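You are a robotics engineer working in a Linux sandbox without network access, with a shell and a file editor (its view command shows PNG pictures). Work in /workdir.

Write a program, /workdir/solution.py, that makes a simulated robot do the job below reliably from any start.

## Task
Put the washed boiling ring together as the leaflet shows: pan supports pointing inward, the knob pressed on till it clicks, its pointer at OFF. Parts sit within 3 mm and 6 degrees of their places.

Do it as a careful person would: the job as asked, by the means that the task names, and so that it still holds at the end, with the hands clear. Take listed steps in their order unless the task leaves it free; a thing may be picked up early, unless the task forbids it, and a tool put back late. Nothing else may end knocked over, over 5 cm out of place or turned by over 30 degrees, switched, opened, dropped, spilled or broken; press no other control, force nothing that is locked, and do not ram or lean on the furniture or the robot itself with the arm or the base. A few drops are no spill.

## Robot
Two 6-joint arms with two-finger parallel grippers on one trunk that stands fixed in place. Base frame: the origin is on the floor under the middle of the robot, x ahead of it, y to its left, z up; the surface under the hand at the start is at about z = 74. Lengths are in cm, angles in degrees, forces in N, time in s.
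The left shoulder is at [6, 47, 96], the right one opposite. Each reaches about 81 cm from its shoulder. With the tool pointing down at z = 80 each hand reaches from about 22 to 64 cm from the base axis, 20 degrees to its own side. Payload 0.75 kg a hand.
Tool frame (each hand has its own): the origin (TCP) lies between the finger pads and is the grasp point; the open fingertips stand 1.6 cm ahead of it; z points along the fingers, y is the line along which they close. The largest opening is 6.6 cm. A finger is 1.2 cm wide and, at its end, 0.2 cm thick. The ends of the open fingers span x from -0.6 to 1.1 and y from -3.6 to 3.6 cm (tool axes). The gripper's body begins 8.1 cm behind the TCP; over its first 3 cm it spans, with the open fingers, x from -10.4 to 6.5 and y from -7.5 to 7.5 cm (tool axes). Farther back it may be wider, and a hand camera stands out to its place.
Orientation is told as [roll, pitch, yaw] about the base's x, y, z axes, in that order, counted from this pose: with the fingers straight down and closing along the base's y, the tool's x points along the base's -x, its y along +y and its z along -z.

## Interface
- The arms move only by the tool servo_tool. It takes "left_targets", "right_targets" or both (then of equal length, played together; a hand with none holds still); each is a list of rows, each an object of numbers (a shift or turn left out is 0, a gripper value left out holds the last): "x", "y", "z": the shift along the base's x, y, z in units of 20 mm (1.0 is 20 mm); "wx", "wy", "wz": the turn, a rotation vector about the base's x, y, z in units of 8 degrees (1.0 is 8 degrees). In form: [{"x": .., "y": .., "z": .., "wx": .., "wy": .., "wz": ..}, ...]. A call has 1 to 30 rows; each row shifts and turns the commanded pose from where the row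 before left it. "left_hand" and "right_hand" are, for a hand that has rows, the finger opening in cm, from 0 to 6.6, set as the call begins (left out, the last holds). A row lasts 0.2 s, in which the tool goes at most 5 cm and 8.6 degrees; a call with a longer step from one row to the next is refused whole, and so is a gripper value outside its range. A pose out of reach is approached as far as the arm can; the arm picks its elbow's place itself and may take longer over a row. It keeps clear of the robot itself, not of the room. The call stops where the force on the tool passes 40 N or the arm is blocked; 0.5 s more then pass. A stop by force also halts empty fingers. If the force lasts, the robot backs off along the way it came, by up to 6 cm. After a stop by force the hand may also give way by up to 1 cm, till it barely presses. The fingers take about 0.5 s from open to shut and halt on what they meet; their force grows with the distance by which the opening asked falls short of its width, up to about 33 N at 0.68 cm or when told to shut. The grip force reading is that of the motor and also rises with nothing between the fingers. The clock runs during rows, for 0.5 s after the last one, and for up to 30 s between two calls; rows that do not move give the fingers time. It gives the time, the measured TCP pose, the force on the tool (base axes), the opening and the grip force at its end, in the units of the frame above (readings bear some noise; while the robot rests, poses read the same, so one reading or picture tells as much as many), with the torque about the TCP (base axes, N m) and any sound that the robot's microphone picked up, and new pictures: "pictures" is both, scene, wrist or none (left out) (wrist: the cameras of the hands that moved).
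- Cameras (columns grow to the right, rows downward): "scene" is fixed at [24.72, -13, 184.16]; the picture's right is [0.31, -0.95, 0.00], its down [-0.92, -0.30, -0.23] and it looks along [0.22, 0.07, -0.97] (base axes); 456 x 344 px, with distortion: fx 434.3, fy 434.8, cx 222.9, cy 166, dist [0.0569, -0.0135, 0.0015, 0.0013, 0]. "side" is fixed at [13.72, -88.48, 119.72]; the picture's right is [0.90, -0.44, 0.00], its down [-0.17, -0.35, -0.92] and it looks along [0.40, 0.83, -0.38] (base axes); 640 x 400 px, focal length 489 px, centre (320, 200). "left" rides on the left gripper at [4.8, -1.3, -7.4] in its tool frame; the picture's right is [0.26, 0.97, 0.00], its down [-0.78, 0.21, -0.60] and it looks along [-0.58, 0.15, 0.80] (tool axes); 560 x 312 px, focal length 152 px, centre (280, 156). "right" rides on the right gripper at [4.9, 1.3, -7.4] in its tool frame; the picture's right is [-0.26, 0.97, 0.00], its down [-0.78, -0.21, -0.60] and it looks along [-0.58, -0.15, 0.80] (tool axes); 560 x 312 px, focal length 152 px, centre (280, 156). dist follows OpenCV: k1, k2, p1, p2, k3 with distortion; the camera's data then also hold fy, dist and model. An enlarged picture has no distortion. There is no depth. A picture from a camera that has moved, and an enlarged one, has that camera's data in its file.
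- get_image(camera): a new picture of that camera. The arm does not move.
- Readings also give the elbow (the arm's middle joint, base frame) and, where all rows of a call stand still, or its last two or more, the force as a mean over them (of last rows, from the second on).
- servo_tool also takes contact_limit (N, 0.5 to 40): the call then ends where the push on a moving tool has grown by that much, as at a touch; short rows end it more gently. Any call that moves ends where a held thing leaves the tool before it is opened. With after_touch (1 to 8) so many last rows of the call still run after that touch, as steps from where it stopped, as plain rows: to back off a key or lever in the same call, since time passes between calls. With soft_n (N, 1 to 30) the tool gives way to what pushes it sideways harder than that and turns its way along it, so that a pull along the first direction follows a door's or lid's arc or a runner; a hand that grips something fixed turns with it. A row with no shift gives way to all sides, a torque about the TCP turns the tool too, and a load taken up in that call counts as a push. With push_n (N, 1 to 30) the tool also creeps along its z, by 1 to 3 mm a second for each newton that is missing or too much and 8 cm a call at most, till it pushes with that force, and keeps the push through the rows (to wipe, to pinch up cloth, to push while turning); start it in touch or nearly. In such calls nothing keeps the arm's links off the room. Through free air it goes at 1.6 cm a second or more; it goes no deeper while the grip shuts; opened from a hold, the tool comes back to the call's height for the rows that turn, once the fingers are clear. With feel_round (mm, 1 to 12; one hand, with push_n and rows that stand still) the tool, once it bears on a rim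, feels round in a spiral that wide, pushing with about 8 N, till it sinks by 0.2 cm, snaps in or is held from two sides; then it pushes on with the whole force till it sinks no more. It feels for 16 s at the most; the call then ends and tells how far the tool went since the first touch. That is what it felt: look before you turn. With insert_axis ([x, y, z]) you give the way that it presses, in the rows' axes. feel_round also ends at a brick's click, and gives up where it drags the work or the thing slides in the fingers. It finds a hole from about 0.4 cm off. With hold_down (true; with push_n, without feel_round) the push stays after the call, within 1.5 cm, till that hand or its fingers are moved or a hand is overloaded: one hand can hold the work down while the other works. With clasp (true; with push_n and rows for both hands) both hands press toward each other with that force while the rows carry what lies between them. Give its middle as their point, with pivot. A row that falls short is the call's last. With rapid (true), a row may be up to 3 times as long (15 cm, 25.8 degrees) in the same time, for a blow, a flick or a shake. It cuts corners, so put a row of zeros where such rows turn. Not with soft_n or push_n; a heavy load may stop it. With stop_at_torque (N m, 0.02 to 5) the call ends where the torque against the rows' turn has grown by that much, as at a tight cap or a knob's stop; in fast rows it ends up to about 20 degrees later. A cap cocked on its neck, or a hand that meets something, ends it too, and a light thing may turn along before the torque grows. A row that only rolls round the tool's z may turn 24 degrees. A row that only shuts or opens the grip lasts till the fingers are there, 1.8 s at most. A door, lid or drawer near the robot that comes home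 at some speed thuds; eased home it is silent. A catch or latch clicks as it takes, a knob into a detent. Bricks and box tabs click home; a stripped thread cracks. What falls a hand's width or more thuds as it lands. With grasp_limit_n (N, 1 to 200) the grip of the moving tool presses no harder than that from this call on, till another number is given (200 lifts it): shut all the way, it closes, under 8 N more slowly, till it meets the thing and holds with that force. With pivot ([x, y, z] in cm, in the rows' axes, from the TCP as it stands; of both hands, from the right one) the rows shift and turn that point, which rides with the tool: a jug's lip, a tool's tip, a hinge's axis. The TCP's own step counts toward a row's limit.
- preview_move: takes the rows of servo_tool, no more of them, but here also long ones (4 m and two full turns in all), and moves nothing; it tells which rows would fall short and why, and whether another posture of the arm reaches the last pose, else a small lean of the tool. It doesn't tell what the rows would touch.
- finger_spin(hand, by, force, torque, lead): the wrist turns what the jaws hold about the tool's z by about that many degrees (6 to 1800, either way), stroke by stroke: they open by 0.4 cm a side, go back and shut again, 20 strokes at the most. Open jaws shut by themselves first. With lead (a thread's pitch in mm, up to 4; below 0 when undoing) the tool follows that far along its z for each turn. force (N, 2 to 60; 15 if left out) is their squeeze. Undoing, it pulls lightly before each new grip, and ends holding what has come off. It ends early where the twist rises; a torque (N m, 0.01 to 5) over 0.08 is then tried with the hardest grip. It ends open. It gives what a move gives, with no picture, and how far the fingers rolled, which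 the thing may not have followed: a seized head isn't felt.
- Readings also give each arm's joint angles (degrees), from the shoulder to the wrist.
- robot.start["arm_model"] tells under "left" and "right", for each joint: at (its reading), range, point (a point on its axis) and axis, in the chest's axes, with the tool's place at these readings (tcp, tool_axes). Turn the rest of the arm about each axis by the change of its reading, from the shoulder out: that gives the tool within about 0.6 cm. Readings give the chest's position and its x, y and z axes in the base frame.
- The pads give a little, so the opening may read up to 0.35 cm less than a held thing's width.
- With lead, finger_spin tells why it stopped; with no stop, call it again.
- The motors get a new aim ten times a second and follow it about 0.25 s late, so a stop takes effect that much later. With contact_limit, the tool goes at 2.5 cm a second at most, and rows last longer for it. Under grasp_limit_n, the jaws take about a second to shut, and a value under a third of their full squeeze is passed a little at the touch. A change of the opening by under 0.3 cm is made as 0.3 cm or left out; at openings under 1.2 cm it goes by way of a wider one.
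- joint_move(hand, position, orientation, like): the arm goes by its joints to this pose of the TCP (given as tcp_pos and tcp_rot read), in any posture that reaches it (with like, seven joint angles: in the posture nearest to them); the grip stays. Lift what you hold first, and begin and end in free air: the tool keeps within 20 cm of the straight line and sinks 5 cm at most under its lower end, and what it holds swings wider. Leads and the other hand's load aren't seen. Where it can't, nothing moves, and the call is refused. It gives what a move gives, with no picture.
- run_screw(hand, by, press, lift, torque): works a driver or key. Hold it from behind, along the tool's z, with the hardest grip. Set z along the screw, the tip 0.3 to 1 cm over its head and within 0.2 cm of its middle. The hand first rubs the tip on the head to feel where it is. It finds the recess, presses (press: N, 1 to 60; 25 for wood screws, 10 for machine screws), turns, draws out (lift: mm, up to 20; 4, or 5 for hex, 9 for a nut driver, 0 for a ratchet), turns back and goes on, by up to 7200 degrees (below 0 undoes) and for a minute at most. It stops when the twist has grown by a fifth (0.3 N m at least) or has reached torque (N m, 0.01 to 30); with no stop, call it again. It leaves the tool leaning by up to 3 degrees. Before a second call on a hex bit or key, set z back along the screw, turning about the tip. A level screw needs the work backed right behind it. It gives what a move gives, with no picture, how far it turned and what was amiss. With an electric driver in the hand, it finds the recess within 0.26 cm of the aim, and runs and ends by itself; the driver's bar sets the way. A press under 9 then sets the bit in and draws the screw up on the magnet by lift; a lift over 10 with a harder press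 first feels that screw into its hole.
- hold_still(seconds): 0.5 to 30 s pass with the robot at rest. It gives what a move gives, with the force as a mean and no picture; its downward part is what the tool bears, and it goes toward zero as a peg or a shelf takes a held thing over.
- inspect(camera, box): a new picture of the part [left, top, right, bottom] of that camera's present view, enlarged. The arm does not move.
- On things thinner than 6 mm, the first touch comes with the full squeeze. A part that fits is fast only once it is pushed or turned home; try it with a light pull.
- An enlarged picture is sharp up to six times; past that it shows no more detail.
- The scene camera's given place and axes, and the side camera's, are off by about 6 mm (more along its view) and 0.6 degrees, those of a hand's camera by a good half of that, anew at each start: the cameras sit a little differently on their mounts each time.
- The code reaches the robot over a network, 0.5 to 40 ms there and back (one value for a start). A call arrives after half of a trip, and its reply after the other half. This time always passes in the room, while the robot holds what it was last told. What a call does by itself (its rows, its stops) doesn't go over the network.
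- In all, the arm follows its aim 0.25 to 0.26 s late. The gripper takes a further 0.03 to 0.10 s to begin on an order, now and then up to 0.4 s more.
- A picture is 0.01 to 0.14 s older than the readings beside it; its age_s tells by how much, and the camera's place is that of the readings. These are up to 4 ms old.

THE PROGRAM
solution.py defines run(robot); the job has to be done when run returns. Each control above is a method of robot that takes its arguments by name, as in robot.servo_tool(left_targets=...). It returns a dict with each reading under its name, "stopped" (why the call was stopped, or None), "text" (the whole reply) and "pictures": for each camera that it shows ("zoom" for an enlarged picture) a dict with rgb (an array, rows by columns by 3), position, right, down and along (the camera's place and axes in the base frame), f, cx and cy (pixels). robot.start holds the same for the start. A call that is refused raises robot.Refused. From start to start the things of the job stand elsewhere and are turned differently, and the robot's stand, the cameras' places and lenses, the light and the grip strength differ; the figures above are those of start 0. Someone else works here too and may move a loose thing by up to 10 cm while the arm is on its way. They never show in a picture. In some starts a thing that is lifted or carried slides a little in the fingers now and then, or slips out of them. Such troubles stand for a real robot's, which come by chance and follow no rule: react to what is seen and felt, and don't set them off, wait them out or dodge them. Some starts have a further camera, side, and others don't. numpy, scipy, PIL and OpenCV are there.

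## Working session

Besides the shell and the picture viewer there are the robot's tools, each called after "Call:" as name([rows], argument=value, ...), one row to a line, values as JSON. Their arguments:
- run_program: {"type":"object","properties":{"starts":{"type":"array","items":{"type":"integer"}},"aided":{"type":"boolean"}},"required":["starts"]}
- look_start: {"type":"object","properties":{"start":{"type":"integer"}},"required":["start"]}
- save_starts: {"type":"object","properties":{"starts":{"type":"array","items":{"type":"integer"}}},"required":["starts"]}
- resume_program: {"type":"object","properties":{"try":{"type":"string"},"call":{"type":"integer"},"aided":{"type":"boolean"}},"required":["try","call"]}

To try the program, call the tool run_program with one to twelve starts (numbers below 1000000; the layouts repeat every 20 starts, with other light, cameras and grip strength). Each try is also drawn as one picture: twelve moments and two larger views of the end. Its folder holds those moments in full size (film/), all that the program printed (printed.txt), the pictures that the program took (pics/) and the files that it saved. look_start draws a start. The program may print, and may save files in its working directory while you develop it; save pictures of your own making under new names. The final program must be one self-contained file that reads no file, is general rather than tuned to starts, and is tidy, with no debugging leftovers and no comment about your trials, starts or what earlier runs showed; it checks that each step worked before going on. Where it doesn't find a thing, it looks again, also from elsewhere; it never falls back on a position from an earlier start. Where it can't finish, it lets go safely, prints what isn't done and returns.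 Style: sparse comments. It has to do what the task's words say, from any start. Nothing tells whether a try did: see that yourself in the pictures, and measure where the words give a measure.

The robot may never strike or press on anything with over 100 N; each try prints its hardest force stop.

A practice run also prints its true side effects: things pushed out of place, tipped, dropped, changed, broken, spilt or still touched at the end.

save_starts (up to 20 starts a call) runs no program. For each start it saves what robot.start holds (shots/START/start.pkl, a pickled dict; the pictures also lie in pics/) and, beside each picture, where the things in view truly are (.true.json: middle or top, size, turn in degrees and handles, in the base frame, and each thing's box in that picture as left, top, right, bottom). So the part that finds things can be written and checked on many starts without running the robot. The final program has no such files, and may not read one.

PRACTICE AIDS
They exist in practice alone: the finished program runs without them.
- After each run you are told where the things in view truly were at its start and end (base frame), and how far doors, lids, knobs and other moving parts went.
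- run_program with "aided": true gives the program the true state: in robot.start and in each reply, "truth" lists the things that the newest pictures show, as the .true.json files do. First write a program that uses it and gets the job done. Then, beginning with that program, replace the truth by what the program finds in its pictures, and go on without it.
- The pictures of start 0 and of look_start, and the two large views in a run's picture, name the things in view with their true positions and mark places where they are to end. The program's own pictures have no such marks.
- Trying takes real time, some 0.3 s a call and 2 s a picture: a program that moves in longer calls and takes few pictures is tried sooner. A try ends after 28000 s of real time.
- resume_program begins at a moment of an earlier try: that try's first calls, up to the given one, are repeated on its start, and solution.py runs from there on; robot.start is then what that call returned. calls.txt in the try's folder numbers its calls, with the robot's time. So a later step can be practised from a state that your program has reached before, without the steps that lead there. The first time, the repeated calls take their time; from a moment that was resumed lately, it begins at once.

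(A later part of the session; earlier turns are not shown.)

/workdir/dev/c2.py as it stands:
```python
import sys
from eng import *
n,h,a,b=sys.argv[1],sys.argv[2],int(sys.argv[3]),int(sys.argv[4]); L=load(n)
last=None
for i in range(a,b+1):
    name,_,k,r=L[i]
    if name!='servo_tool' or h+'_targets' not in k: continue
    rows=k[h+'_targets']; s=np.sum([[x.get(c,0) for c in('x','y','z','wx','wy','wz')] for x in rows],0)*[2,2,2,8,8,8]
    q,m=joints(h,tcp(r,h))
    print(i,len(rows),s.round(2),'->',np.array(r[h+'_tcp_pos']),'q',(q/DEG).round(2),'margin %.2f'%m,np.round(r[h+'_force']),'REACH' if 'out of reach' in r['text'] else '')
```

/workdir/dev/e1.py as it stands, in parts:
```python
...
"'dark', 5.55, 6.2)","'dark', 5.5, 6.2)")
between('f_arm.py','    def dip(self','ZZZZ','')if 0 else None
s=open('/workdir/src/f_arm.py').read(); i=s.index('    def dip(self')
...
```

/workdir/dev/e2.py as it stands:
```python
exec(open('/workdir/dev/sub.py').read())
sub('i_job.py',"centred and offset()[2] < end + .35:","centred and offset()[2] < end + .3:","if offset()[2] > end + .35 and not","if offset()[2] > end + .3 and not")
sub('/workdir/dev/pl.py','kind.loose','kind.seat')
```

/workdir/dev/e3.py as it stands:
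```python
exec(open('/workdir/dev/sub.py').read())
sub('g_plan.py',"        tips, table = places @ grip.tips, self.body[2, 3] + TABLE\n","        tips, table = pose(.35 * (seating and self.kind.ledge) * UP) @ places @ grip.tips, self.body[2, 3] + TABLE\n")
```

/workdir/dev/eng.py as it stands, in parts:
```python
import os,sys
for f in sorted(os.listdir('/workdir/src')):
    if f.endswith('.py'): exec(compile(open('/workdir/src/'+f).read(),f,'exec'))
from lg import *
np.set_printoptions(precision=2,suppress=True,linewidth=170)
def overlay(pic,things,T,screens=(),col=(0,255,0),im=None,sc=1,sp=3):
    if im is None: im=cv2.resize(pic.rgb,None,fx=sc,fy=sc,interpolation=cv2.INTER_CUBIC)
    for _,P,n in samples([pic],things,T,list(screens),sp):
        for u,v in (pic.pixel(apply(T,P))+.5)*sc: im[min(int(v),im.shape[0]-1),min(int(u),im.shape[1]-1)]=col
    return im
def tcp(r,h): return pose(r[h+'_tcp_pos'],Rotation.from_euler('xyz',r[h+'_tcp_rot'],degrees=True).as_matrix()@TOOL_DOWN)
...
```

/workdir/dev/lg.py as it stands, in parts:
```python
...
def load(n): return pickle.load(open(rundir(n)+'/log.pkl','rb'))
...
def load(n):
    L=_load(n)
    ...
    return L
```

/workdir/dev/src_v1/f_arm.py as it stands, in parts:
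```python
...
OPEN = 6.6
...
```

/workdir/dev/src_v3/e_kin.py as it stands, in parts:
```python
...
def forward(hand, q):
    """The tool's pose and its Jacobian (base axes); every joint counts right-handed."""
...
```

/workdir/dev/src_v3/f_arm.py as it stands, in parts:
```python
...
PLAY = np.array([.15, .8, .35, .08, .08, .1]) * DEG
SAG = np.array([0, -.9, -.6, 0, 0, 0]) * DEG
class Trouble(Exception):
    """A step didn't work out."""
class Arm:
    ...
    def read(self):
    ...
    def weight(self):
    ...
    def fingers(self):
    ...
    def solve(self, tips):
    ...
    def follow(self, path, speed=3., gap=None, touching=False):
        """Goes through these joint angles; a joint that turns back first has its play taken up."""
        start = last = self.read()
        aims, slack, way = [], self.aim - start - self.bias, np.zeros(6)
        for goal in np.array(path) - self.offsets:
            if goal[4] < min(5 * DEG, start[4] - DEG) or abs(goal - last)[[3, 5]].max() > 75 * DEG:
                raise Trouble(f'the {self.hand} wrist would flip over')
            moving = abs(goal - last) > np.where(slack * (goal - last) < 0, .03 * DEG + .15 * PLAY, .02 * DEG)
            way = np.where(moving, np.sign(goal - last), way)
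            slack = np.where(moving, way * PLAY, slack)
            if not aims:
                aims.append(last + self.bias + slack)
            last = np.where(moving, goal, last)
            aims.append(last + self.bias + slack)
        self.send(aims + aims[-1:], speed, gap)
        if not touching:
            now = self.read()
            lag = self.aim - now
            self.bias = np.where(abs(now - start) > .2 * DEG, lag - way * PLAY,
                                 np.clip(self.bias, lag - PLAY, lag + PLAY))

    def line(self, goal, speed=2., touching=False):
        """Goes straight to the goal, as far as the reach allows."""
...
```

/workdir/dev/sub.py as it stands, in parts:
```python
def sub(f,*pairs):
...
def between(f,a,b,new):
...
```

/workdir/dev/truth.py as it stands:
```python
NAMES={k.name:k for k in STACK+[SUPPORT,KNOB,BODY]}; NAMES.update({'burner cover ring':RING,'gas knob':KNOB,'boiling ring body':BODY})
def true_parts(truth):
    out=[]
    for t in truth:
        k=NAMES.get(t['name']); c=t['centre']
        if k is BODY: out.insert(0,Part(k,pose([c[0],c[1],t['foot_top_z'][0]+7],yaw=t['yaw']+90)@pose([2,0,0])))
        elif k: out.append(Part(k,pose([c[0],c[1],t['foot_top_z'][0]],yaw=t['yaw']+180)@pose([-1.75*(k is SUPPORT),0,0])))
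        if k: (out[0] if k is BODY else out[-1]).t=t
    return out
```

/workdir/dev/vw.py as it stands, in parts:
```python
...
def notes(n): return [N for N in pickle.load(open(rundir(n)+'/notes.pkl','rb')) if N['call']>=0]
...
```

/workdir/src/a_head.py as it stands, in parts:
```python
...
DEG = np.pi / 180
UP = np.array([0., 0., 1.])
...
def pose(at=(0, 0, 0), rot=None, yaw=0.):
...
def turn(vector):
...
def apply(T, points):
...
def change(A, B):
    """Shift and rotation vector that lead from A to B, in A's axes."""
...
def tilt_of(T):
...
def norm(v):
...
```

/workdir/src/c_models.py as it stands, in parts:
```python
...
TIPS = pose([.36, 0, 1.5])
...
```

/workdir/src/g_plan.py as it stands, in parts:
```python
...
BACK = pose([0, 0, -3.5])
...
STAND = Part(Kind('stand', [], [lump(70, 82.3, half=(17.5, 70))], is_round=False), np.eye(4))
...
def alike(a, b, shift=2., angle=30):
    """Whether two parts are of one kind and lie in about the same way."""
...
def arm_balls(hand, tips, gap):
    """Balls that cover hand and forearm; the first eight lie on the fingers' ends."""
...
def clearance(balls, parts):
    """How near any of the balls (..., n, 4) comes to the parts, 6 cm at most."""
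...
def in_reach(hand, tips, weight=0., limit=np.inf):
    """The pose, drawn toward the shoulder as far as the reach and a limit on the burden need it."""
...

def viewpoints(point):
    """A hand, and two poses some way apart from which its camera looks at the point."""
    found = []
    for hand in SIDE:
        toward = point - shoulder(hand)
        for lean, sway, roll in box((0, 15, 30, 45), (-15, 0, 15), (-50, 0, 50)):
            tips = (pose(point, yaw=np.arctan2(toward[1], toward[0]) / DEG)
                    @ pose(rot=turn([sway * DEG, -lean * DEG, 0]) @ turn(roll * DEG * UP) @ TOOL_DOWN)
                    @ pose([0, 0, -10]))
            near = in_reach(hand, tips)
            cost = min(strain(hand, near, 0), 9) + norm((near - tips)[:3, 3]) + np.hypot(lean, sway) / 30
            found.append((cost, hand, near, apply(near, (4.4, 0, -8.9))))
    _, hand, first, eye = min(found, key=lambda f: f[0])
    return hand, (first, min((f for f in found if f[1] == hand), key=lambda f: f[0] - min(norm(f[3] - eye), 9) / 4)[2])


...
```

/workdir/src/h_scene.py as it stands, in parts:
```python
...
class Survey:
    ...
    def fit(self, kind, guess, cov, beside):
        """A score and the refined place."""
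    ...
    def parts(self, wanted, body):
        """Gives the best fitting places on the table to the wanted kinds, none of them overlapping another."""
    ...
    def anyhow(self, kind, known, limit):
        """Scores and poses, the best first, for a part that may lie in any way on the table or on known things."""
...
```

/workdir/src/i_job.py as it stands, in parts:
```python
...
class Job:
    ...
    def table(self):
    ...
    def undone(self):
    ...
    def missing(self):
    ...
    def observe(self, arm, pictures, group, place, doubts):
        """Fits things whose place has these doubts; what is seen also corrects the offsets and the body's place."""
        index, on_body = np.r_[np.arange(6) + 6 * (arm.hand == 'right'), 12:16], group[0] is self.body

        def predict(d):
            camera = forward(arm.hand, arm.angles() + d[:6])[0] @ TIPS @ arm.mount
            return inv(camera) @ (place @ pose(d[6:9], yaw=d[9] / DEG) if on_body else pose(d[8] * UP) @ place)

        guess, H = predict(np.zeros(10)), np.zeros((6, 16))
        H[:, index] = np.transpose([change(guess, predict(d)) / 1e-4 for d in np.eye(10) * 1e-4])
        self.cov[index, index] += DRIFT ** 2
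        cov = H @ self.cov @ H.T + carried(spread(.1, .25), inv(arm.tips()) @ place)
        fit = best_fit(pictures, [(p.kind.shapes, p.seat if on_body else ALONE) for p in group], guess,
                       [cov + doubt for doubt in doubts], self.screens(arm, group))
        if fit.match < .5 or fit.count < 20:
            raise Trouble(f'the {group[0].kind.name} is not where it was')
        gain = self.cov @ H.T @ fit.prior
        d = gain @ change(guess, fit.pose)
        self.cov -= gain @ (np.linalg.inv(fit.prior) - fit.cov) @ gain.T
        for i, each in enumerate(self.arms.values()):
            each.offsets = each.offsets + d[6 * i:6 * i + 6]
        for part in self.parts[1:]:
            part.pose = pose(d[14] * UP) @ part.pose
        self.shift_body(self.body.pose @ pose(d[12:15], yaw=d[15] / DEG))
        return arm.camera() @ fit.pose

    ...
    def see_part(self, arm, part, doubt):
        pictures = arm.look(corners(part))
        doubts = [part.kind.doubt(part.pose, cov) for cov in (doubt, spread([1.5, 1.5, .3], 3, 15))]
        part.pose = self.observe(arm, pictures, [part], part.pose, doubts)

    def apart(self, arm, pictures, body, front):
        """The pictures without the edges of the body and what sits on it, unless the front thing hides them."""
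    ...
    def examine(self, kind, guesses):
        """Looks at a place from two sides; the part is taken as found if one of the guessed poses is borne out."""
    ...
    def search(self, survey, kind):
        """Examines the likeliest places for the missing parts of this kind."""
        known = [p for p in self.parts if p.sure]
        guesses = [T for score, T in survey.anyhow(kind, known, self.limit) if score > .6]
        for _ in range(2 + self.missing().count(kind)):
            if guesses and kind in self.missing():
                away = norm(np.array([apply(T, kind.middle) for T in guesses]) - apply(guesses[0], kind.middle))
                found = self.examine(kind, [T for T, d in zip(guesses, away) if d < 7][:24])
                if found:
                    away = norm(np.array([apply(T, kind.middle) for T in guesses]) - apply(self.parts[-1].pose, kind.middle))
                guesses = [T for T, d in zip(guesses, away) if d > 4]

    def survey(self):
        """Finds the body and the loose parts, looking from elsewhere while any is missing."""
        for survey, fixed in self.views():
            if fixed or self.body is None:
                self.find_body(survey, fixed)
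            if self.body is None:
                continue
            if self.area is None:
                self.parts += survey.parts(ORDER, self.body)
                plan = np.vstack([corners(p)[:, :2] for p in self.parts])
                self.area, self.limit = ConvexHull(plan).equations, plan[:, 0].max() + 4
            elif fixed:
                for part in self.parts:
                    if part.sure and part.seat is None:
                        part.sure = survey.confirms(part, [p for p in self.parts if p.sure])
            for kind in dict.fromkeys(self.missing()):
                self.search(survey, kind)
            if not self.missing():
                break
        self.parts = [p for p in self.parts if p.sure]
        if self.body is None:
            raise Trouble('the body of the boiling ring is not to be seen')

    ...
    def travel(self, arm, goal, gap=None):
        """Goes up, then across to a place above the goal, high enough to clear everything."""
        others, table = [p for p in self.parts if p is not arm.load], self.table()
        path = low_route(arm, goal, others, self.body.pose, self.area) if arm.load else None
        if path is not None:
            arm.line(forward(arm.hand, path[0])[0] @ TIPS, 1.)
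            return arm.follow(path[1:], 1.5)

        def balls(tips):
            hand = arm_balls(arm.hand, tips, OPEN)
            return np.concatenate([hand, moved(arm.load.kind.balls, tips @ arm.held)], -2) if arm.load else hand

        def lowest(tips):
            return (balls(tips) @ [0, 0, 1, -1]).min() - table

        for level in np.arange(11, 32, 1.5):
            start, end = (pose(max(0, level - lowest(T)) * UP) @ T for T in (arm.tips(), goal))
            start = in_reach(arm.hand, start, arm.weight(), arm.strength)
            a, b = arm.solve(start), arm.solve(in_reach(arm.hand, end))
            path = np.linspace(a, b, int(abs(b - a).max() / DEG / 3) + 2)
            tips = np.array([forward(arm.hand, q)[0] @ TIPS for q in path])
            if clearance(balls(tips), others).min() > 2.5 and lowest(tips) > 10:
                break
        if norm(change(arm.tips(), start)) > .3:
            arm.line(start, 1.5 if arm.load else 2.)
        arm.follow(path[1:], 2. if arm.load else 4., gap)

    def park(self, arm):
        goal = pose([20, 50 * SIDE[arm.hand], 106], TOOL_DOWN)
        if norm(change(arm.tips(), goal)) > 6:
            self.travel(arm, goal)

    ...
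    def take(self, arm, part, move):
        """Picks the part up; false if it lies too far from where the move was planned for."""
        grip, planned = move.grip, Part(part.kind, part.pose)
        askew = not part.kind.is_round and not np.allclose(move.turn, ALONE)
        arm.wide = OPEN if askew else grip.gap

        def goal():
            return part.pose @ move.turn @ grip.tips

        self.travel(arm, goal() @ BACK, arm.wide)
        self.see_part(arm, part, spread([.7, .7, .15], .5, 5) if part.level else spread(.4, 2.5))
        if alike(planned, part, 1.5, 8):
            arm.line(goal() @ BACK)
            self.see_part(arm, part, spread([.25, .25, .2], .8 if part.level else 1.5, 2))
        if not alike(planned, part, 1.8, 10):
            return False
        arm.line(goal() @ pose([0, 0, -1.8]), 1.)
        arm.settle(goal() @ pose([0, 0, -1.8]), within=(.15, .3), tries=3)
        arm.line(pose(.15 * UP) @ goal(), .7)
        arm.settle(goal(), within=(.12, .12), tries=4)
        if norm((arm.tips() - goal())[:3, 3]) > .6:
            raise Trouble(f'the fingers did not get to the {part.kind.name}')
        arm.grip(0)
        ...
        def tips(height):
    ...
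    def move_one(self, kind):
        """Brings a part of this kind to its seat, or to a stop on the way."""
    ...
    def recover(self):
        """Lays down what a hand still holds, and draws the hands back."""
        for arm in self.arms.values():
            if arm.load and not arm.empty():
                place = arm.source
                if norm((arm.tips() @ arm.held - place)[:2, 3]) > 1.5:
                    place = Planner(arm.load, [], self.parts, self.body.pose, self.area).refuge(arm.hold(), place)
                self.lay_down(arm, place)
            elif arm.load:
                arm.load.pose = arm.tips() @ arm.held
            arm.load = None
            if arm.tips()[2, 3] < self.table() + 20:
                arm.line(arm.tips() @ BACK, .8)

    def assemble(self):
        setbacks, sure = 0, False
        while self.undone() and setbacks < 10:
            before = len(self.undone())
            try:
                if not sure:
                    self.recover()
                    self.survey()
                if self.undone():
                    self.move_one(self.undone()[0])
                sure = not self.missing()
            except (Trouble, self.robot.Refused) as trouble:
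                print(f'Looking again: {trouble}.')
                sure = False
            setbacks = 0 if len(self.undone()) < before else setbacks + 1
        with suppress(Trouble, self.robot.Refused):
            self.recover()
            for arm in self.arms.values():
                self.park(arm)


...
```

```bash
cd /workdir/dev; cat > bs.py <<'E'
import sys,pickle,glob,numpy as np
np.set_printoptions(precision=1,suppress=True,linewidth=200)
for n in sys.argv[1:]:
  for d in sorted(glob.glob(f'/workdir/runs/{n}')):
    try: NS=pickle.load(open(d+'/notes.pkl','rb'))
    except Exception: continue
    S=[(N['at'],pickle.loads(N['state'])) for N in NS if N['call']<0]
    if len(sys.argv)==2 and '*' not in n:
        for at,s in S: print(at,*[a['bias']*57.3 for a in s['arms'].values()])
    elif S: print(d[-12:],*[np.max([abs(s['arms'][h]['bias']) for _,s in S],0)*57.3 for h in('left','right')])
E
python bs.py 037_start13 | awk 'NR%2==1' | head -24; python bs.py '03*' '02[5-9]*'
```

```text
2 [ 0.  -0.9 -0.6  0.   0.   0. ] [ 0.  -0.9 -0.6  0.   0.   0. ]
60 [-0.1 -1.6  0.1  0.5  0.2 -0.1] [ 1.1  0.  -0.8  0.1  0.7  1.2]
140 [ 0.3 -1.6 -0.3 -0.4  0.9  0.8] [ 1.1  0.  -0.8  0.1  0.7  1.2]
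220 [ 0.2  0.1 -2.3 -0.3  0.9  0.4] [ 1.1 -1.  -1.1 -0.2  0.2 -0.6]
262 [ 0.2  0.1 -2.3 -0.3  0.9  0.4] [  1.9 -15.3  -3.9   8.3  14.9 -11.4]
315 [ 0.2  0.1 -2.3 -0.3  0.9  0.4] [  0.9 -11.7  -2.7  -2.   11.8   4.1]
404 [ 0.8 -1.3 -1.4 -1.3  1.5  1.3] [  0.8   4.8 -22.2  -0.1  17.5   0.2]
442 [ 0.2 -1.6 -1.4 -1.1  0.8  0.2] [  0.8   4.8 -22.2  -0.1  17.5   0.2]
496 [ 0.3 -1.5 -1.5 -0.7  2.5 -0. ] [  0.8   4.8 -22.2  -0.1  17.5   0.2]
542 [-1.5  0.2 -2.5 -0.3  1.2 -1.2] [  0.8   4.8 -22.2  -0.1  17.5   0.2]
602 [-0.2  0.9 -2.9 -0.5  1.2  0.1] [  1.8 -13.2  -7.5  -1.7  19.8   5.6]
641 [-0.2  0.9 -2.9 -0.5  1.2  0.1] [  1.4 -14.9  -1.   23.4   3.  -26.3]
675 [-0.2  0.9 -2.9 -0.5  1.2  0.1] [  0.4 -14.4   0.7  30.2   2.2 -33.9]
702 [-0.2  0.9 -2.9 -0.5  1.2  0.1] [  0.5  -5.8 -11.6   0.5  15.8   4.8]
740 [-0.2  0.9 -2.9 -0.5  1.2  0.1] [  1.7  -9.1  -8.6  11.2   9.2 -16.5]
771 [-0.2  0.9 -2.9 -0.5  1.2  0.1] [  1.4 -14.5   0.1  13.4   5.9 -16.5]
826 [-0.2  0.9 -2.9 -0.5  1.2  0.1] [  1.4  -6.6 -10.4  -6.2   9.7  14.7]
848 [-0.4 -1.7 -2.5  0.7  1.  -1.8] [ -0.9   4.5 -22.3   0.9  17.8   0.4]
/030_start12 [1.  4.6 3.3 3.4 2.6 2.6] [0.7 1.2 0.6 0.8 0.9 1. ]
/031_start16 [1.7 1.6 2.4 1.1 0.8 1.2] [1.1 0.9 0.6 0.5 0.6 0.7]
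s/031_start6 [0.3 2.4 1.4 1.  0.8 0.9] [1.3 2.1 2.6 0.4 1.8 0.9]
s/031_start8 [1.  2.1 1.2 3.3 0.8 3.3] [1.3 3.  4.8 1.5 3.6 3. ]
s/031_start9 [2.5 4.9 5.8 2.9 5.  3.2] [0.9 1.9 1.2 0.5 0.5 1. ]Traceback (most recent call last):
  File "/workdir/dev/bs.py", line 7, in <module>
    S=[(N['at'],pickle.loads(N['state'])) for N in NS if N['call']<0]
                             ~^^^^^^^^^
KeyError: 'state'
```

```bash
cd /workdir/dev; python c2.py 037_start13 right 194 262; cat > tx.py <<'E'
import sys,collections,re,glob
from eng import *
C=collections.Counter(); ex={}
for d in sorted(glob.glob('/workdir/runs/'+sys.argv[1])):
    try: L=load(d.split('/')[-1])
    except Exception as e: continue
    for i,(name,_,k,r) in enumerate(L):
        if name!='servo_tool' or not isinstance(r,dict): continue
        for l in r['text'].split('\n'):
            if re.match(r'(time|left_|right_|chest)',l): continue
            key=re.sub(r'[-\d.]+','#',l)[:150]; C[key]+=1; ex.setdefault(key,[]).append((d[-11:],i,l[:260]))
for k,n in C.most_common(): print(n,ex[k][0], [e[1] for e in ex[k][:8]] if n<30 else '')
E
python tx.py 037_start13
```

```text
195 30 [ 14.13  11.51 -10.31 -30.4  -18.36 -21.34] -> [ 33.87 -39.77  97.33] q [ 37.3   -5.08 120.62 -34.5   79.81  75.44] margin 25.56 [-5. -2. -1.] 
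196 22 [ -3.69  19.39 -11.03   9.24 -32.09  12.27] -> [ 30.6  -20.68  86.38] q [ 72.22  20.1  120.6  -57.66  65.71 138.85] margin 25.01 [ 1. -0.  2.] 
200 7 [ 0.48 -0.14 -7.5  -0.75  0.63  0.71] -> [ 30.78 -20.93  78.91] q [ 71.81  32.4  120.5  -63.37  59.6  149.15] margin 19.71 [-2. -5.  4.] 
204 4 [ 1.27 -0.46 -1.05  0.19  0.07  0.09] -> [ 32.02 -21.31  77.88] q [ 69.7   34.2  120.24 -66.13  57.97 150.31] margin 18.79 [-2. -4.  4.] 
205 6 [ 1.02 -1.19 -1.21 -0.52  0.47 -0.15] -> [ 33.25 -22.01  76.81] q [ 67.31  35.84 120.35 -69.04  56.18 151.63] margin 17.94 [-0.  1.  3.] 
206 3 [-0.09 -0.09 -0.15  0.15  0.31 -0.27] -> [ 33.31 -22.12  76.66] q [ 67.    35.88 120.43 -69.03  55.72 151.79] margin 17.91 [0. 1. 2.] 
207 4 [0. 0. 0. 0. 0. 0.] -> [ 33.45 -22.13  76.73] q [ 66.85  35.85 120.44 -69.4   55.77 151.44] margin 17.93 [2. 3. 5.] 
208 9 [ 0.25  0.34  4.1   0.87 -0.84  0.42] -> [ 33.28 -22.09  79.86] q [ 66.99  29.98 121.71 -66.34  57.15 146.1 ] margin 20.93 [  4.   5. -10.] 
212 12 [ 0.06  0.02  7.2   0.44 -0.48 -0.5 ] -> [ 33.3  -22.32  86.79] q [ 66.99  18.6  121.87 -60.57  62.8  134.34] margin 25.72 [ 0.  0. -9.] 
213 30 [ 12.39   4.03  -1.73 -48.92  53.85  85.67] -> [ 45.61 -17.95  85.37] q [ 48.54  42.8   70.97 -31.9   81.97 -13.97] margin 7.98 [-7. -9. -2.] 
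214 18 [ -9.21   6.54   8.36 -44.04 -21.53  60.47] -> [ 36.68 -11.23  93.  ] q [ 74.15  34.54 100.65 -83.22  84.33 -25.06] margin 16.36 [ 3.  8. -8.] 
215 10 [  0.76   0.3  -11.9   -1.9    1.18   0.96] -> [ 37.23 -11.19  83.29] q [ 73.45  48.36  98.44 -86.1   81.91 -15.03] margin 10.97 [ -5. -10.  12.] REACH
216 1 [-0.1   0.05  0.51  0.33 -0.12  0.05] -> [ 37.24 -11.14  83.29] q [ 73.46  48.43  98.28 -86.08  81.95 -15.33] margin 10.93 [-2. -7.  5.] 
217 4 [0. 0. 0. 0. 0. 0.] -> [ 37.25 -11.12  83.16] q [ 73.42  48.41  98.31 -85.96  81.55 -13.87] margin 10.94 [-0. -1.  1.] 
218 4 [0. 0. 0. 0. 0. 0.] -> [ 37.23 -11.13  83.17] q [ 73.45  48.47  98.22 -85.87  81.71 -14.07] margin 10.90 [-2. -5.  1.] 
219 4 [0. 0. 0. 0. 0. 0.] -> [ 37.24 -11.12  83.18] q [ 73.44  48.45  98.27 -85.98  81.68 -14.02] margin 10.92 [-1. -2.  3.] 
220 8 [-3.43  1.1   1.55  1.53 -0.11 -0.13] -> [ 34.5  -10.69  83.61] q [ 77.11  47.79  98.32 -81.91  84.23 -14.32] margin 11.21 [  3.   4. -10.] 
221 8 [-3.29  1.34  0.85  0.86  0.01 -0.05] -> [ 32.93 -10.27  84.41] q [ 79.23  47.05  97.6  -79.31  86.27 -15.  ] margin 11.48 [ 3. -2. -6.] REACH
222 10 [-0.09 -0.58 11.38 -0.01 -0.11 -0.56] -> [31.52 -9.38 85.95] q [ 81.37  44.62  98.53 -79.16  86.56 -16.69] margin 12.59 [ 1.  8. -6.] REACH
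223 30 [ -12.16  -41.49   13.2    76.14    3.98 -104.36] -> [ 19.53 -50.48 100.69] q [ -0.54 -48.53 138.64  -9.72  83.87 -23.35] margin 33.74 [4. 1. 2.] 
224 4 [-2.62  1.03 -0.05  6.97 -4.75 -8.08] -> [ 16.84 -49.56 100.58] q [ -9.42 -57.85 141.68  -2.16  86.03 -23.71] margin 35.19 [4. 0. 4.] 
235 28 [ 21.86  34.83 -15.95  -2.17   9.49  32.11] -> [ 38.11 -15.19  83.94] q [46.1  30.1  90.12 -3.5  62.52  1.52] margin 13.80 [-5. -6.  1.] 
239 6 [-1.05 -1.16  6.83  1.02 -1.02 -0.14] -> [ 37.29 -16.1   89.86] q [46.14 22.72 89.98 -3.52 69.64  1.26] margin 13.75 [ 3.  2. -4.] 
240 25 [ -4.39  -0.58  -0.35  -2.19 -19.15 -53.24] -> [ 33.18 -16.45  89.94] q [ 56.91  17.91  99.44 -19.31  67.21  73.53] margin 17.08 [ 5.  7. -2.] 
244 17 [ -0.97  -3.2   -3.47   4.58 -22.06 -24.2 ] -> [ 32.22 -19.96  86.78] q [ 63.03  16.68 114.29 -40.15  59.54 123.7 ] margin 22.89 [ 3.  6. -2.] 
248 7 [-0.22  1.1  -8.15 -2.69  2.55  4.84] -> [ 32.11 -18.86  79.16] q [ 63.51  28.02 114.32 -44.73  50.31 127.51] margin 21.18 [-1. -2.  4.] 
252 7 [-0.25 -1.75 -0.31  2.82  0.39 -0.23] -> [ 31.59 -20.57  78.26] q [ 62.32  26.53 119.41 -46.78  45.5  130.58] margin 22.48 [ 3.  7. -5.] 
253 3 [-0.64 -0.31 -0.16 -0.46  1.91  0.23] -> [ 31.03 -20.84  78.11] q [ 62.26  26.17 119.87 -44.62  45.3  128.3 ] margin 22.68 [ 3.  6. -6.] 
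254 7 [ 1.18 -0.42 -2.04 -1.56 -0.71 -0.66] -> [ 32.07 -21.55  76.71] q [ 60.89  29.1  119.29 -47.73  44.68 130.45] margin 21.31 [-3. -5.  3.] 
255 3 [-0.56  0.18 -0.22  0.09  0.38  0.38] -> [ 31.71 -21.37  76.36] q [ 61.39  29.67 119.09 -47.2   44.62 130.76] margin 21.03 [-3. -5.  2.] 
256 3 [ 0.32  0.48  1.08  1.16 -1.03 -0.14] -> [ 31.79 -21.04  76.86] q [ 61.59  28.94 118.99 -47.27  44.77 131.16] margin 21.37 [ 0.  2. -6.] 
257 3 [-0.02 -0.68 -0.45 -0.61  0.68 -0.23] -> [ 31.71 -21.27  76.77] q [ 61.38  28.83 119.36 -47.01  44.5  130.67] margin 21.44 [ 2.  3. -3.] 
258 4 [0. 0. 0. 0. 0. 0.] -> [ 31.71 -21.31  76.76] q [ 61.35  28.85 119.36 -46.96  44.55 130.27] margin 21.43 [2. 3. 0.] 
259 8 [-0.79 -0.75  2.76 -0.04  1.42  0.49] -> [ 30.93 -21.99  79.03] q [ 61.34  23.86 121.38 -43.15  46.3  125.38] margin 23.82 [ 4.  6. -9.] 
198 ('037_start13', 3, "left joints allow a turn about the tool's z of: [160.0, -180.0]") 
187 ('037_start13', 4, "right joints allow a turn about the tool's z of: [180.0, -160.0]") 
3 ('037_start13', 215, "right hand out of reach, approached as far as the arm can: row 9 (row 9: the arm would meet the robot's body; short by 0.4 cm and 0.0 degrees)") [215, 221, 222]
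2 ('037_start13', 221, 'the right wrist leant on something, up to 7 N') [221, 222]
1 ('037_start13', 182, 'the left tool went since the first touch: [0.0, 0.02, -1.33]') [182]
1 ('037_start13', 182, 'stopped in row 5 (left hand): it sank and bears again, or is held from two sides; the commanded pose is now the measured one') [182]
```

```bash
cd /workdir/dev; cat eng.py | head -60; python - <<'E'
from eng import *
L=load('037_start13')
for i in (214,215,220,221,222):
    r=L[i][3]; T=tcp(r,'right')@TIPS; b=arm_balls('right',T,3.)
    c=np.array([clearance(x[None],[STAND]) for x in b]); print(i,c.min().round(2),c.argmin(),b[c.argmin()].round(1),[l for l in r['text'].split('\n') if 'reach' in l or 'leant' in l])
E
python tx.py '0[23]*' | cut -c1-330
```

```text
import os,sys
for f in sorted(os.listdir('/workdir/src')):
    if f.endswith('.py'): exec(compile(open('/workdir/src/'+f).read(),f,'exec'))
from lg import *
np.set_printoptions(precision=2,suppress=True,linewidth=170)
def overlay(pic,things,T,screens=(),col=(0,255,0),im=None,sc=1,sp=3):
    if im is None: im=cv2.resize(pic.rgb,None,fx=sc,fy=sc,interpolation=cv2.INTER_CUBIC)
    for _,P,n in samples([pic],things,T,list(screens),sp):
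        for u,v in (pic.pixel(apply(T,P))+.5)*sc: im[min(int(v),im.shape[0]-1),min(int(u),im.shape[1]-1)]=col
    return im
def tcp(r,h): return pose(r[h+'_tcp_pos'],Rotation.from_euler('xyz',r[h+'_tcp_rot'],degrees=True).as_matrix()@TOOL_DOWN)
def fmt(s): return np.r_[s[:3],s[3:]/DEG]
214 6.0 0 [ 37.5 -13.3  93.    0.1] []
215 -0.33 35 [18.2 -6.1 86.7  4.8] ["right hand out of reach, approached as far as the arm can: row 9 (row 9: the arm would meet the robot's body; short by 0.4 cm and 0.0 degrees)"]
220 0.07 35 [15.6 -5.3 87.2  4.8] []
221 0.78 33 [20.9 -4.1 80.3  2.6] ["right hand out of reach, approached as far as the arm can: row 6 (row 6: the arm would meet the robot's body; short by 0.3 cm and 0.0 degrees)", 'the right wrist leant on something, up to 7 N']
222 -0.85 33 [19.2 -3.7 81.8  2.6] ["right hand out of reach, approached as far as the arm can: row 3 (row 3: the arm would meet the robot's body; short by 1.3 cm and 0.0 degrees)", 'the right wrist leant on something, up to 5 N']
3679 ('/020_start0', 4, "right joints allow a turn about the tool's z of: [180.0, -160.0]") 
3446 ('/020_start0', 3, "left joints allow a turn about the tool's z of: [160.0, -180.0]") 
427 ('025_start12', 593, 'stops so far: 1, the hardest at 40 N') 
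97 ('025_start16', 435, 'stops so far: 1') 
27 ('025_start16', 496, 'right hand out of reach, approached as far as the arm can: row 18 (row 18: joint 5 at its end (1 is at the shoulder); short by 0.4 cm and 2.0 degrees)') [496, 497, 498, 499, 500, 504, 515, 516]
21 ('025_start16', 530, "right hand out of reach, approached as far as the arm can: row 7 (row 7: the arm would meet the robot's body; short by 0.7 cm and 2.0 degrees)") [530, 531, 539, 540, 541, 542, 543, 549]
18 ('/023_start1', 480, 'heard: thud') [480, 453, 112, 210, 249, 333, 373, 413]
17 ('/020_start7', 116, 'the left tool went since the first touch: [-0.01, -0.02, -0.01]') [116, 136, 156, 175, 128, 284, 629, 140]
16 ('/020_start5', 83, 'heard: snap') [83, 8, 4, 577, 739, 624, 704, 652]
14 ('025_start16', 532, 'right hand out of reach, approached as far as the arm can: row 9 (row 9: joint 2, 5 at its end (1 is at the shoulder); short by 0.7 cm and 1.0 degrees)') [532, 533, 534, 535, 536, 537, 538, 544]
13 ('025_start12', 593, 'stopped in row 6 (right hand): the force on the tool passed its limit at 40 N (the readings are from after the stop); the commanded pose is now the measured one') [593, 594, 595, 596, 597, 598, 599, 600]
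10 ('/020_start0', 82, 'the right tool went since the first touch: [-0.08, 0.0, -0.01]') [82, 102, 124, 146, 83, 485, 639, 494]
9 ('/023_start2', 128, 'stopped in row 5 (left hand): it sank and bears again, or is held from two sides; the commanded pose is now the measured one') [128, 140, 129, 133, 278, 508, 552, 133]
7 ('/023_start1', 59, 'stopped in row 9 (left hand): the held thing left the tool; the commanded pose is now the measured one') [59, 279, 64, 112, 453, 115, 148]
3 ('/020_start5', 83, 'stopped in row 5 (right hand): it sank and bears again, or is held from two sides; the commanded pose is now the measured one') [83, 485, 494]
3 ('/025_start1', 523, 'stopped in row 6 (right hand): the held thing left the tool; the commanded pose is now the measured one') [523, 200, 224]
3 ('025_start16', 428, "right hand out of reach, approached as far as the arm can: row 5 (row 5: the arm can't take that pose from this posture; short by 0.4 cm and 3.0 degrees)") [428, 433, 434]
3 ('033_start14', 383, 'heard: thud, thud') [383, 352, 1107]
2 ('037_start13', 221, 'the right wrist leant on something, up to 7 N') [221, 222]
1 ('/021_start0', 21, 'heard: pop') [21]
1 ('025_start16', 435, 'stopped in row 7 (right hand): the arm was blocked; the commanded pose is now the measured one') [435]
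1 ('/031_start9', 230, 'stopped in row 7 (left hand): the force on the tool passed its limit at 40 N (the readings are from after the stop); the commanded pose is now the measured one') [230]
1 ('033_start15', 313, 'heard: thud, thud, thud') [313]
```

```bash
cd /workdir; cat runs/0[23]*/dbg.txt | grep -E '^   (body|see_body)' | sed -E 's/.*m=([0-9.]+) n=([0-9]+).*/\1 \2/' | awk '$2>100{print int($1*20)/20}' | sort -n | uniq -c; grep -h 'FAILED' runs/0[23]*/dbg.txt | grep -v 'n=[0-9] ' | cut -c1-170 | tail -50; cd dev; python vw.py 037_start13 442w 442 442r 435
```

```text
      1 0.45
      1 0.5
      8 0.55
     19 0.6
     70 0.65
     95 0.7
    174 0.75
    317 0.8
    304 0.85
    115 0.9
      8 0.95
   see_part FAILED #80 m=0.09 n=356 q=0.06/0.06 d[0.1 0.2 0.1 -0.2 -0.1 -0.0]
   check FAILED #229 m=0.30 n=471 q=0.11/0.19 WIDE d[-0.9 -0.2 2.0 12.6 4.1 -0.0]
   see_part FAILED #515 m=0.43 n=596 q=0.17/0.24 WIDE d[0.9 -3.9 0.1 -3.0 -3.8 -0.0]
   see_part FAILED #531 m=0.35 n=653 q=0.21/0.24 d[0.3 -0.6 0.1 0.4 -0.4 0.0]
   see_part FAILED #603 m=0.38 n=618 q=0.23/0.23 d[1.1 -0.7 0.0 0.4 -0.8 0.0]
   see_part FAILED #665 m=0.44 n=539 q=0.17/0.24 WIDE d[1.6 -4.2 -0.3 1.1 3.9 -0.0]
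   see_part FAILED #471 m=0.79 n=18 q=0.54/0.63 WIDE d[0.7 0.1 0.0 0.1 0.1 -4.0]
   see_part FAILED #53 m=0.21 n=314 q=0.12/0.13 d[-0.2 -0.5 -0.5 0.2 -0.1 0.0]
   see_part FAILED #206 m=0.25 n=174 q=0.16/0.21 d[0.3 1.9 -0.1 1.2 0.2 -2.8]
   see_part FAILED #211 m=0.41 n=243 q=0.02/0.29 WIDE d[-5.9 -0.0 0.1 0.7 8.5 10.1]
   see_part FAILED #55 m=0.47 n=261 q=0.06/0.31 WIDE d[3.1 6.0 -0.0 -6.2 5.4 0.0]
   see_part FAILED #414 m=0.30 n=251 q=0.01/0.17 WIDE d[0.9 -5.9 0.0 -0.2 -5.0 16.8]
   see_body FAILED #442 m=0.49 n=1073 q=0.33 d[0.0 -0.0 -0.0 0.0 0.1 -0.6] 
   see_part FAILED #602 m=0.48 n=151 q=0.13/0.33 WIDE d[0.1 2.2 0.1 1.6 4.2 3.0]  TRUE c[-10.41 -34.39 -6.30] err[-4.40 0.88 3.43] tilt 95 yaw 91
   see_part FAILED #641 m=0.39 n=301 q=0.24/0.31 WIDE d[0.8 -0.2 0.7 5.7 3.4 -30.2]  TRUE c[0.32 -32.72 -2.80] err[-0.74 -1.12 0.08] tilt 16 yaw 76
   see_part FAILED #680 m=0.17 n=316 q=0.12/0.16 d[-0.9 0.2 -0.3 3.3 -0.6 -12.2]  TRUE c[6.19 -32.12 -4.50] err[0.73 -1.75 1.57] tilt 65 yaw 104
   see_part FAILED #771 m=0.26 n=345 q=0.18/0.20 d[0.1 -0.6 -0.1 0.4 -0.9 0.0]  TRUE c[1.49 -20.75 -4.50] err[0.27 0.13 1.37] tilt 65 yaw 113
```

View /workdir/dev/v/a.png

```text
The path /workdir/dev/v/a.png does not exist. Please provide a valid path.
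```

```bash
cd /workdir; cat dev/lg.py; ls -la v/a.png
```

```text
import pickle,cv2,numpy as np,glob
def rundir(n): return glob.glob(f'/workdir/runs/{n}')[0] if isinstance(n,str) else glob.glob(f'/workdir/runs/{int(n):03d}_*')[0]
def load(n): return pickle.load(open(rundir(n)+'/log.pkl','rb'))
def pics(L): 
    return [(i,e[1],c,p,e[3]) for i,e in enumerate(L) for c,p in e[3].get('pictures',{}).items()]
def mosaic(ims,cols,name='a',size=None,scale=1):
    if size is None: size=(int(ims[0].shape[1]*scale),int(ims[0].shape[0]*scale))
    ims=[cv2.resize(i if i.ndim==3 else np.dstack([i]*3),size,interpolation=cv2.INTER_AREA if size[0]<i.shape[1] else cv2.INTER_CUBIC) for i in ims]
    while len(ims)%cols: ims.append(np.zeros_like(ims[0]))
    cv2.imwrite(f'/workdir/v/{name}.png',np.vstack([np.hstack(ims[i:i+cols]) for i in range(0,len(ims),cols)])[...,::-1])
def proj(c,P):
    d=np.asarray(P,float)-c['position']; z=d@c['along']
    return np.stack([c['cx']+c['f']*(d@c['right'])/z,c['cy']+c['f']*(d@c['down'])/z],-1)
def rect(cs,o,ex,ey,xr,yr,s,grid=1):
    xs=np.arange(xr[0],xr[1],1/s); ys=np.arange(yr[1],yr[0],-1/s)
    X,Y=np.meshgrid(xs,ys); P=np.array(o)+X[...,None]*np.array(ex)+Y[...,None]*np.array(ey)
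    out=np.zeros(X.shape+(3,),np.uint8)
    for c in cs:
        uv=(proj(c,P)-0.5).astype(np.float32); h,w=c['rgb'].shape[:2]
        m=(uv[...,0]>0)&(uv[...,0]<w-1)&(uv[...,1]>0)&(uv[...,1]<h-1)
        out[m]=cv2.remap(c['rgb'],uv[...,0],uv[...,1],cv2.INTER_CUBIC)[m]
    for x in np.arange(np.ceil(xr[0]),xr[1],grid):
        for y in np.arange(np.ceil(yr[0]),yr[1],grid):
            cv2.circle(out,(int(round((x-xr[0])*s)),int(round((yr[1]-y)*s))),1,(0,255,255) if x%5 or y%5 else (255,0,0),-1)
    return out
_load=load
def load(n):
    L=_load(n)
    for e in L:
        for p in e[3].get('pictures',{}).values():
            if 'jpg' in p: p['rgb']=cv2.imdecode(p.pop('jpg'),1)
    return L
-rw-r--r-- 1 agent agent 1482487 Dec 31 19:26 v/a.png
```

View /workdir/v/a.png

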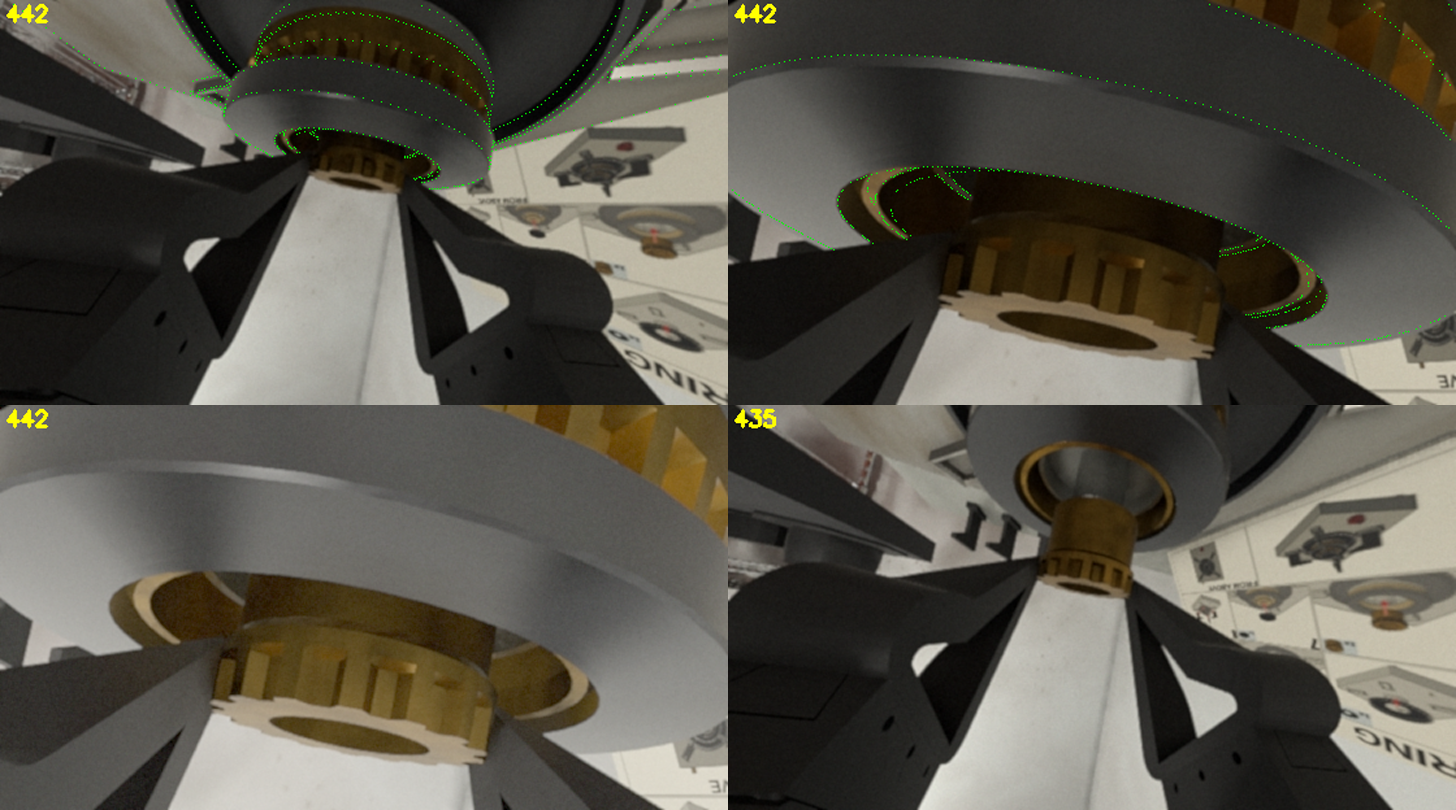

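```bash
cd /workdir; cp -r src dev/src_v4; cat dev/sub.py; python - <<'E'
exec(open('/workdir/dev/sub.py').read())
sub('f_arm.py','''            self.bias = np.where(abs(now - start) > .2 * DEG, lag - way * PLAY,
                                 np.clip(self.bias, lag - PLAY, lag + PLAY))
''','''            bias = np.where(abs(now - start) > .2 * DEG, lag - way * PLAY, np.clip(self.bias, lag - PLAY, lag + PLAY))
            # A row that falls short leaves the robot's own aim behind this one.
            self.bias = bias.clip(SAG - 1.5 * DEG, SAG + 1.5 * DEG)
            self.aim = self.aim + self.bias - bias
''')
sub('g_plan.py','''def viewpoints(point):''','''def lookout(tips):
    """The pose, leaning no more than lets the hand's camera see what lies far below the fingers."""
    lean = np.arctan2(-tips[2, 0], -tips[2, 2])
    return tips @ pose(rot=turn([0, max(0, lean - 38 * DEG), 0]))


def viewpoints(point):''')
between('i_job.py','''        for level in np.arange(11, 32, 1.5):''','''    def park(self, arm):''','''        def raised(tips, level, *limits):
            return in_reach(arm.hand, pose(max(0, level - lowest(tips)) * UP) @ tips, *limits)

        def clear(tips):
            return clearance(balls(tips), others).min() > 2.5 and lowest(tips) > 10

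        ends = []
        for level in np.arange(11, 32, 1.5):
            start = raised(arm.tips(), level, arm.weight(), arm.strength)
            ends.append(raised(goal, level))
            a, b = arm.solve(start), arm.solve(ends[-1])
            path = np.linspace(a, b, int(abs(b - a).max() / DEG / 3) + 2)
            if clear(np.array([forward(arm.hand, q)[0] @ TIPS for q in path])):
                break
        if norm(change(arm.tips(), start)) > .3:
            arm.line(start, 1.5 if arm.load else 2.)
        arm.follow(path[1:], 2. if arm.load else 4., gap)
        end = next(filter(clear, ends), ends[-1])
        if norm((arm.tips() - end)[:3, 3]) > 1.2:
            arm.line(end)
        if norm((arm.tips() - end)[:2, 3]) > 3:
            raise Trouble(f'the {arm.hand} hand did not get to where it was sent')

''')
sub('i_job.py','''        self.travel(arm, goal() @ BACK, arm.wide)
''','''        self.travel(arm, lookout(goal()) @ BACK, arm.wide)
''','''        if alike(planned, part, 1.5, 8):
            arm.line(goal() @ BACK)
''','''        if alike(planned, part, 1.5, 8):
            self.travel(arm, goal() @ BACK)
            arm.line(goal() @ BACK)
''','''        if fit.match < .5 or fit.count < 20:''','''        if fit.match < (.4 if on_body and fit.count > 300 else .5) or fit.count < 20:''',
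'''        part.pose = self.observe(arm, pictures, [part], part.pose, doubts)
''','''        part.pose = self.observe(arm, pictures, [part], part.pose, doubts)
        part.level &= tilt_of(part.pose) < 5
''','''            if arm.tips()[2, 3] < self.table() + 20:
                arm.line(arm.tips() @ BACK, .8)
''','''            back = arm.tips() @ BACK
            if back[2, 3] < self.table() + 22 and clearance(arm_balls(arm.hand, back, OPEN), [STAND]) > 1:
                arm.line(back, .8)
''')
E
sed -n '/def travel/,/def park/p' src/i_job.py
```

```text
def sub(f,*pairs):
    f=f if f[0]=='/' else '/workdir/src/'+f
    s=open(f).read()
    for a,b in zip(pairs[::2],pairs[1::2]):
        assert s.count(a)==1,(f,a,s.count(a)); s=s.replace(a,b)
    open(f,'w').write(s)
def between(f,a,b,new):
    f=f if f[0]=='/' else '/workdir/src/'+f
    s=open(f).read(); i=s.index(a); j=s.index(b,i) if b else len(s)
    open(f,'w').write(s[:i]+new+s[j:])
    def travel(self, arm, goal, gap=None):
        """Goes up, then across to a place above the goal, high enough to clear everything."""
        others, table = [p for p in self.parts if p is not arm.load], self.table()
        path = low_route(arm, goal, others, self.body.pose, self.area) if arm.load else None
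        if path is not None:
            arm.line(forward(arm.hand, path[0])[0] @ TIPS, 1.)
            return arm.follow(path[1:], 1.5)

        def balls(tips):
            hand = arm_balls(arm.hand, tips, OPEN)
            return np.concatenate([hand, moved(arm.load.kind.balls, tips @ arm.held)], -2) if arm.load else hand

        def lowest(tips):
            return (balls(tips) @ [0, 0, 1, -1]).min() - table

        def raised(tips, level, *limits):
            return in_reach(arm.hand, pose(max(0, level - lowest(tips)) * UP) @ tips, *limits)

        def clear(tips):
            return clearance(balls(tips), others).min() > 2.5 and lowest(tips) > 10

        ends = []
        for level in np.arange(11, 32, 1.5):
            start = raised(arm.tips(), level, arm.weight(), arm.strength)
            ends.append(raised(goal, level))
            a, b = arm.solve(start), arm.solve(ends[-1])
            path = np.linspace(a, b, int(abs(b - a).max() / DEG / 3) + 2)
            if clear(np.array([forward(arm.hand, q)[0] @ TIPS for q in path])):
                break
        if norm(change(arm.tips(), start)) > .3:
            arm.line(start, 1.5 if arm.load else 2.)
        arm.follow(path[1:], 2. if arm.load else 4., gap)
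        end = next(filter(clear, ends), ends[-1])
        if norm((arm.tips() - end)[:3, 3]) > 1.2:
            arm.line(end)
        if norm((arm.tips() - end)[:2, 3]) > 3:
            raise Trouble(f'the {arm.hand} hand did not get to where it was sent')

    def park(self, arm):
```

```bash
cd /workdir; python - <<'E'
exec(open('/workdir/dev/sub.py').read())
sub('i_job.py','''                    self.survey()
                if self.undone():
                    self.move_one(self.undone()[0])
                sure = not self.missing()
''','''                    self.survey()
                    setbacks += 3 * bool(self.missing())
                if self.undone():
                    self.move_one(self.undone()[0])
                sure = all(p.sure for p in self.parts)
''')
between('i_job.py','''        guesses = [T for score, T in survey.anyhow''','''    def survey(self):''','''        guesses = [T for score, T in survey.anyhow(kind, known, self.limit) if score > .6]

        def away(T, place):
            return norm(apply(T, kind.middle) - apply(place, kind.middle))

        for _ in range(2 + self.missing().count(kind)):
            if guesses and kind in self.missing():
                found = self.examine(kind, [T for T in guesses if away(T, guesses[0]) < 7][:24])
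                guesses = [T for T in guesses if away(T, self.parts[-1].pose if found else guesses[0]) > 4]

''')
E
dev/mk.sh rec.py truth.py dbg.py; python -c "import solution"; awk 'length>120{print FILENAME": "FNR}' src/*
```

```text
(no output)
```

Call:
run_program(starts=[14], aided=true)

```text
start 14: the program ran to its end; ended at 1108 s after 734 calls; force stops 0; side effects: none; picture: runs/038_start14/film.png
truly, at the start (base frame, cm): boiling ring body middle [45.1, 1.4, 78.5], turned -93.0 degrees; pan support middle [34.7, -30.3, 78.1], turned -95.0 degrees; pan support middle [44.0, -28.7, 78.1], turned -86.0 degrees; pan support middle [49.2, -32.9, 78.1], turned -85.0 degrees; pan support middle [66.8, -18.1, 78.1], turned -103.0 degrees; drip dish middle [35.1, 34.6, 74.9], turned 168.0 degrees; burner head middle [61.4, 23.5, 76.5], turned -101.0 degrees; large flame crown middle [35.7, -19.8, 75.1], turned -90.0 degrees; burner cover ring middle [57.4, -20.7, 74.4], turned -92.0 degrees; small flame crown middle [65.0, 37.7, 75.7], turned 14.0 degrees; burner cap middle [56.5, 38.6, 74.8], turned 144.0 degrees; gas knob middle [46.6, -18.1, 75.1], turned 47.0 degrees
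truly, at the end (base frame, cm): boiling ring body middle [45.1, 1.4, 78.5], turned -93.0 degrees; pan support middle [54.6, 7.9, 85.1], turned 43.0 degrees; pan support middle [40.5, 8.7, 85.1], turned 132.0 degrees; pan support middle [39.7, -5.4, 85.1], turned -138.0 degrees; pan support middle [53.7, -6.1, 85.1], turned -49.0 degrees; drip dish middle [47.2, 1.2, 81.9], turned 56.0 degrees; burner head middle [47.2, 1.3, 83.9], turned -123.0 degrees; large flame crown middle [47.2, 1.3, 84.9], turned -22.0 degrees; burner cover ring middle [47.2, 1.2, 85.8], turned -129.0 degrees; small flame crown middle [47.1, 1.3, 85.5], turned -20.0 degrees; burner cap middle [47.1, 1.3, 87.4], turned 141.0 degrees; gas knob middle [31.5, 2.2, 82.1], turned -93.0 degrees
Looking again: the right arm stopped: stopped in row 9 (right hand): the held thing left the tool; the command
The boiling ring is put together.
 cpu 185
```

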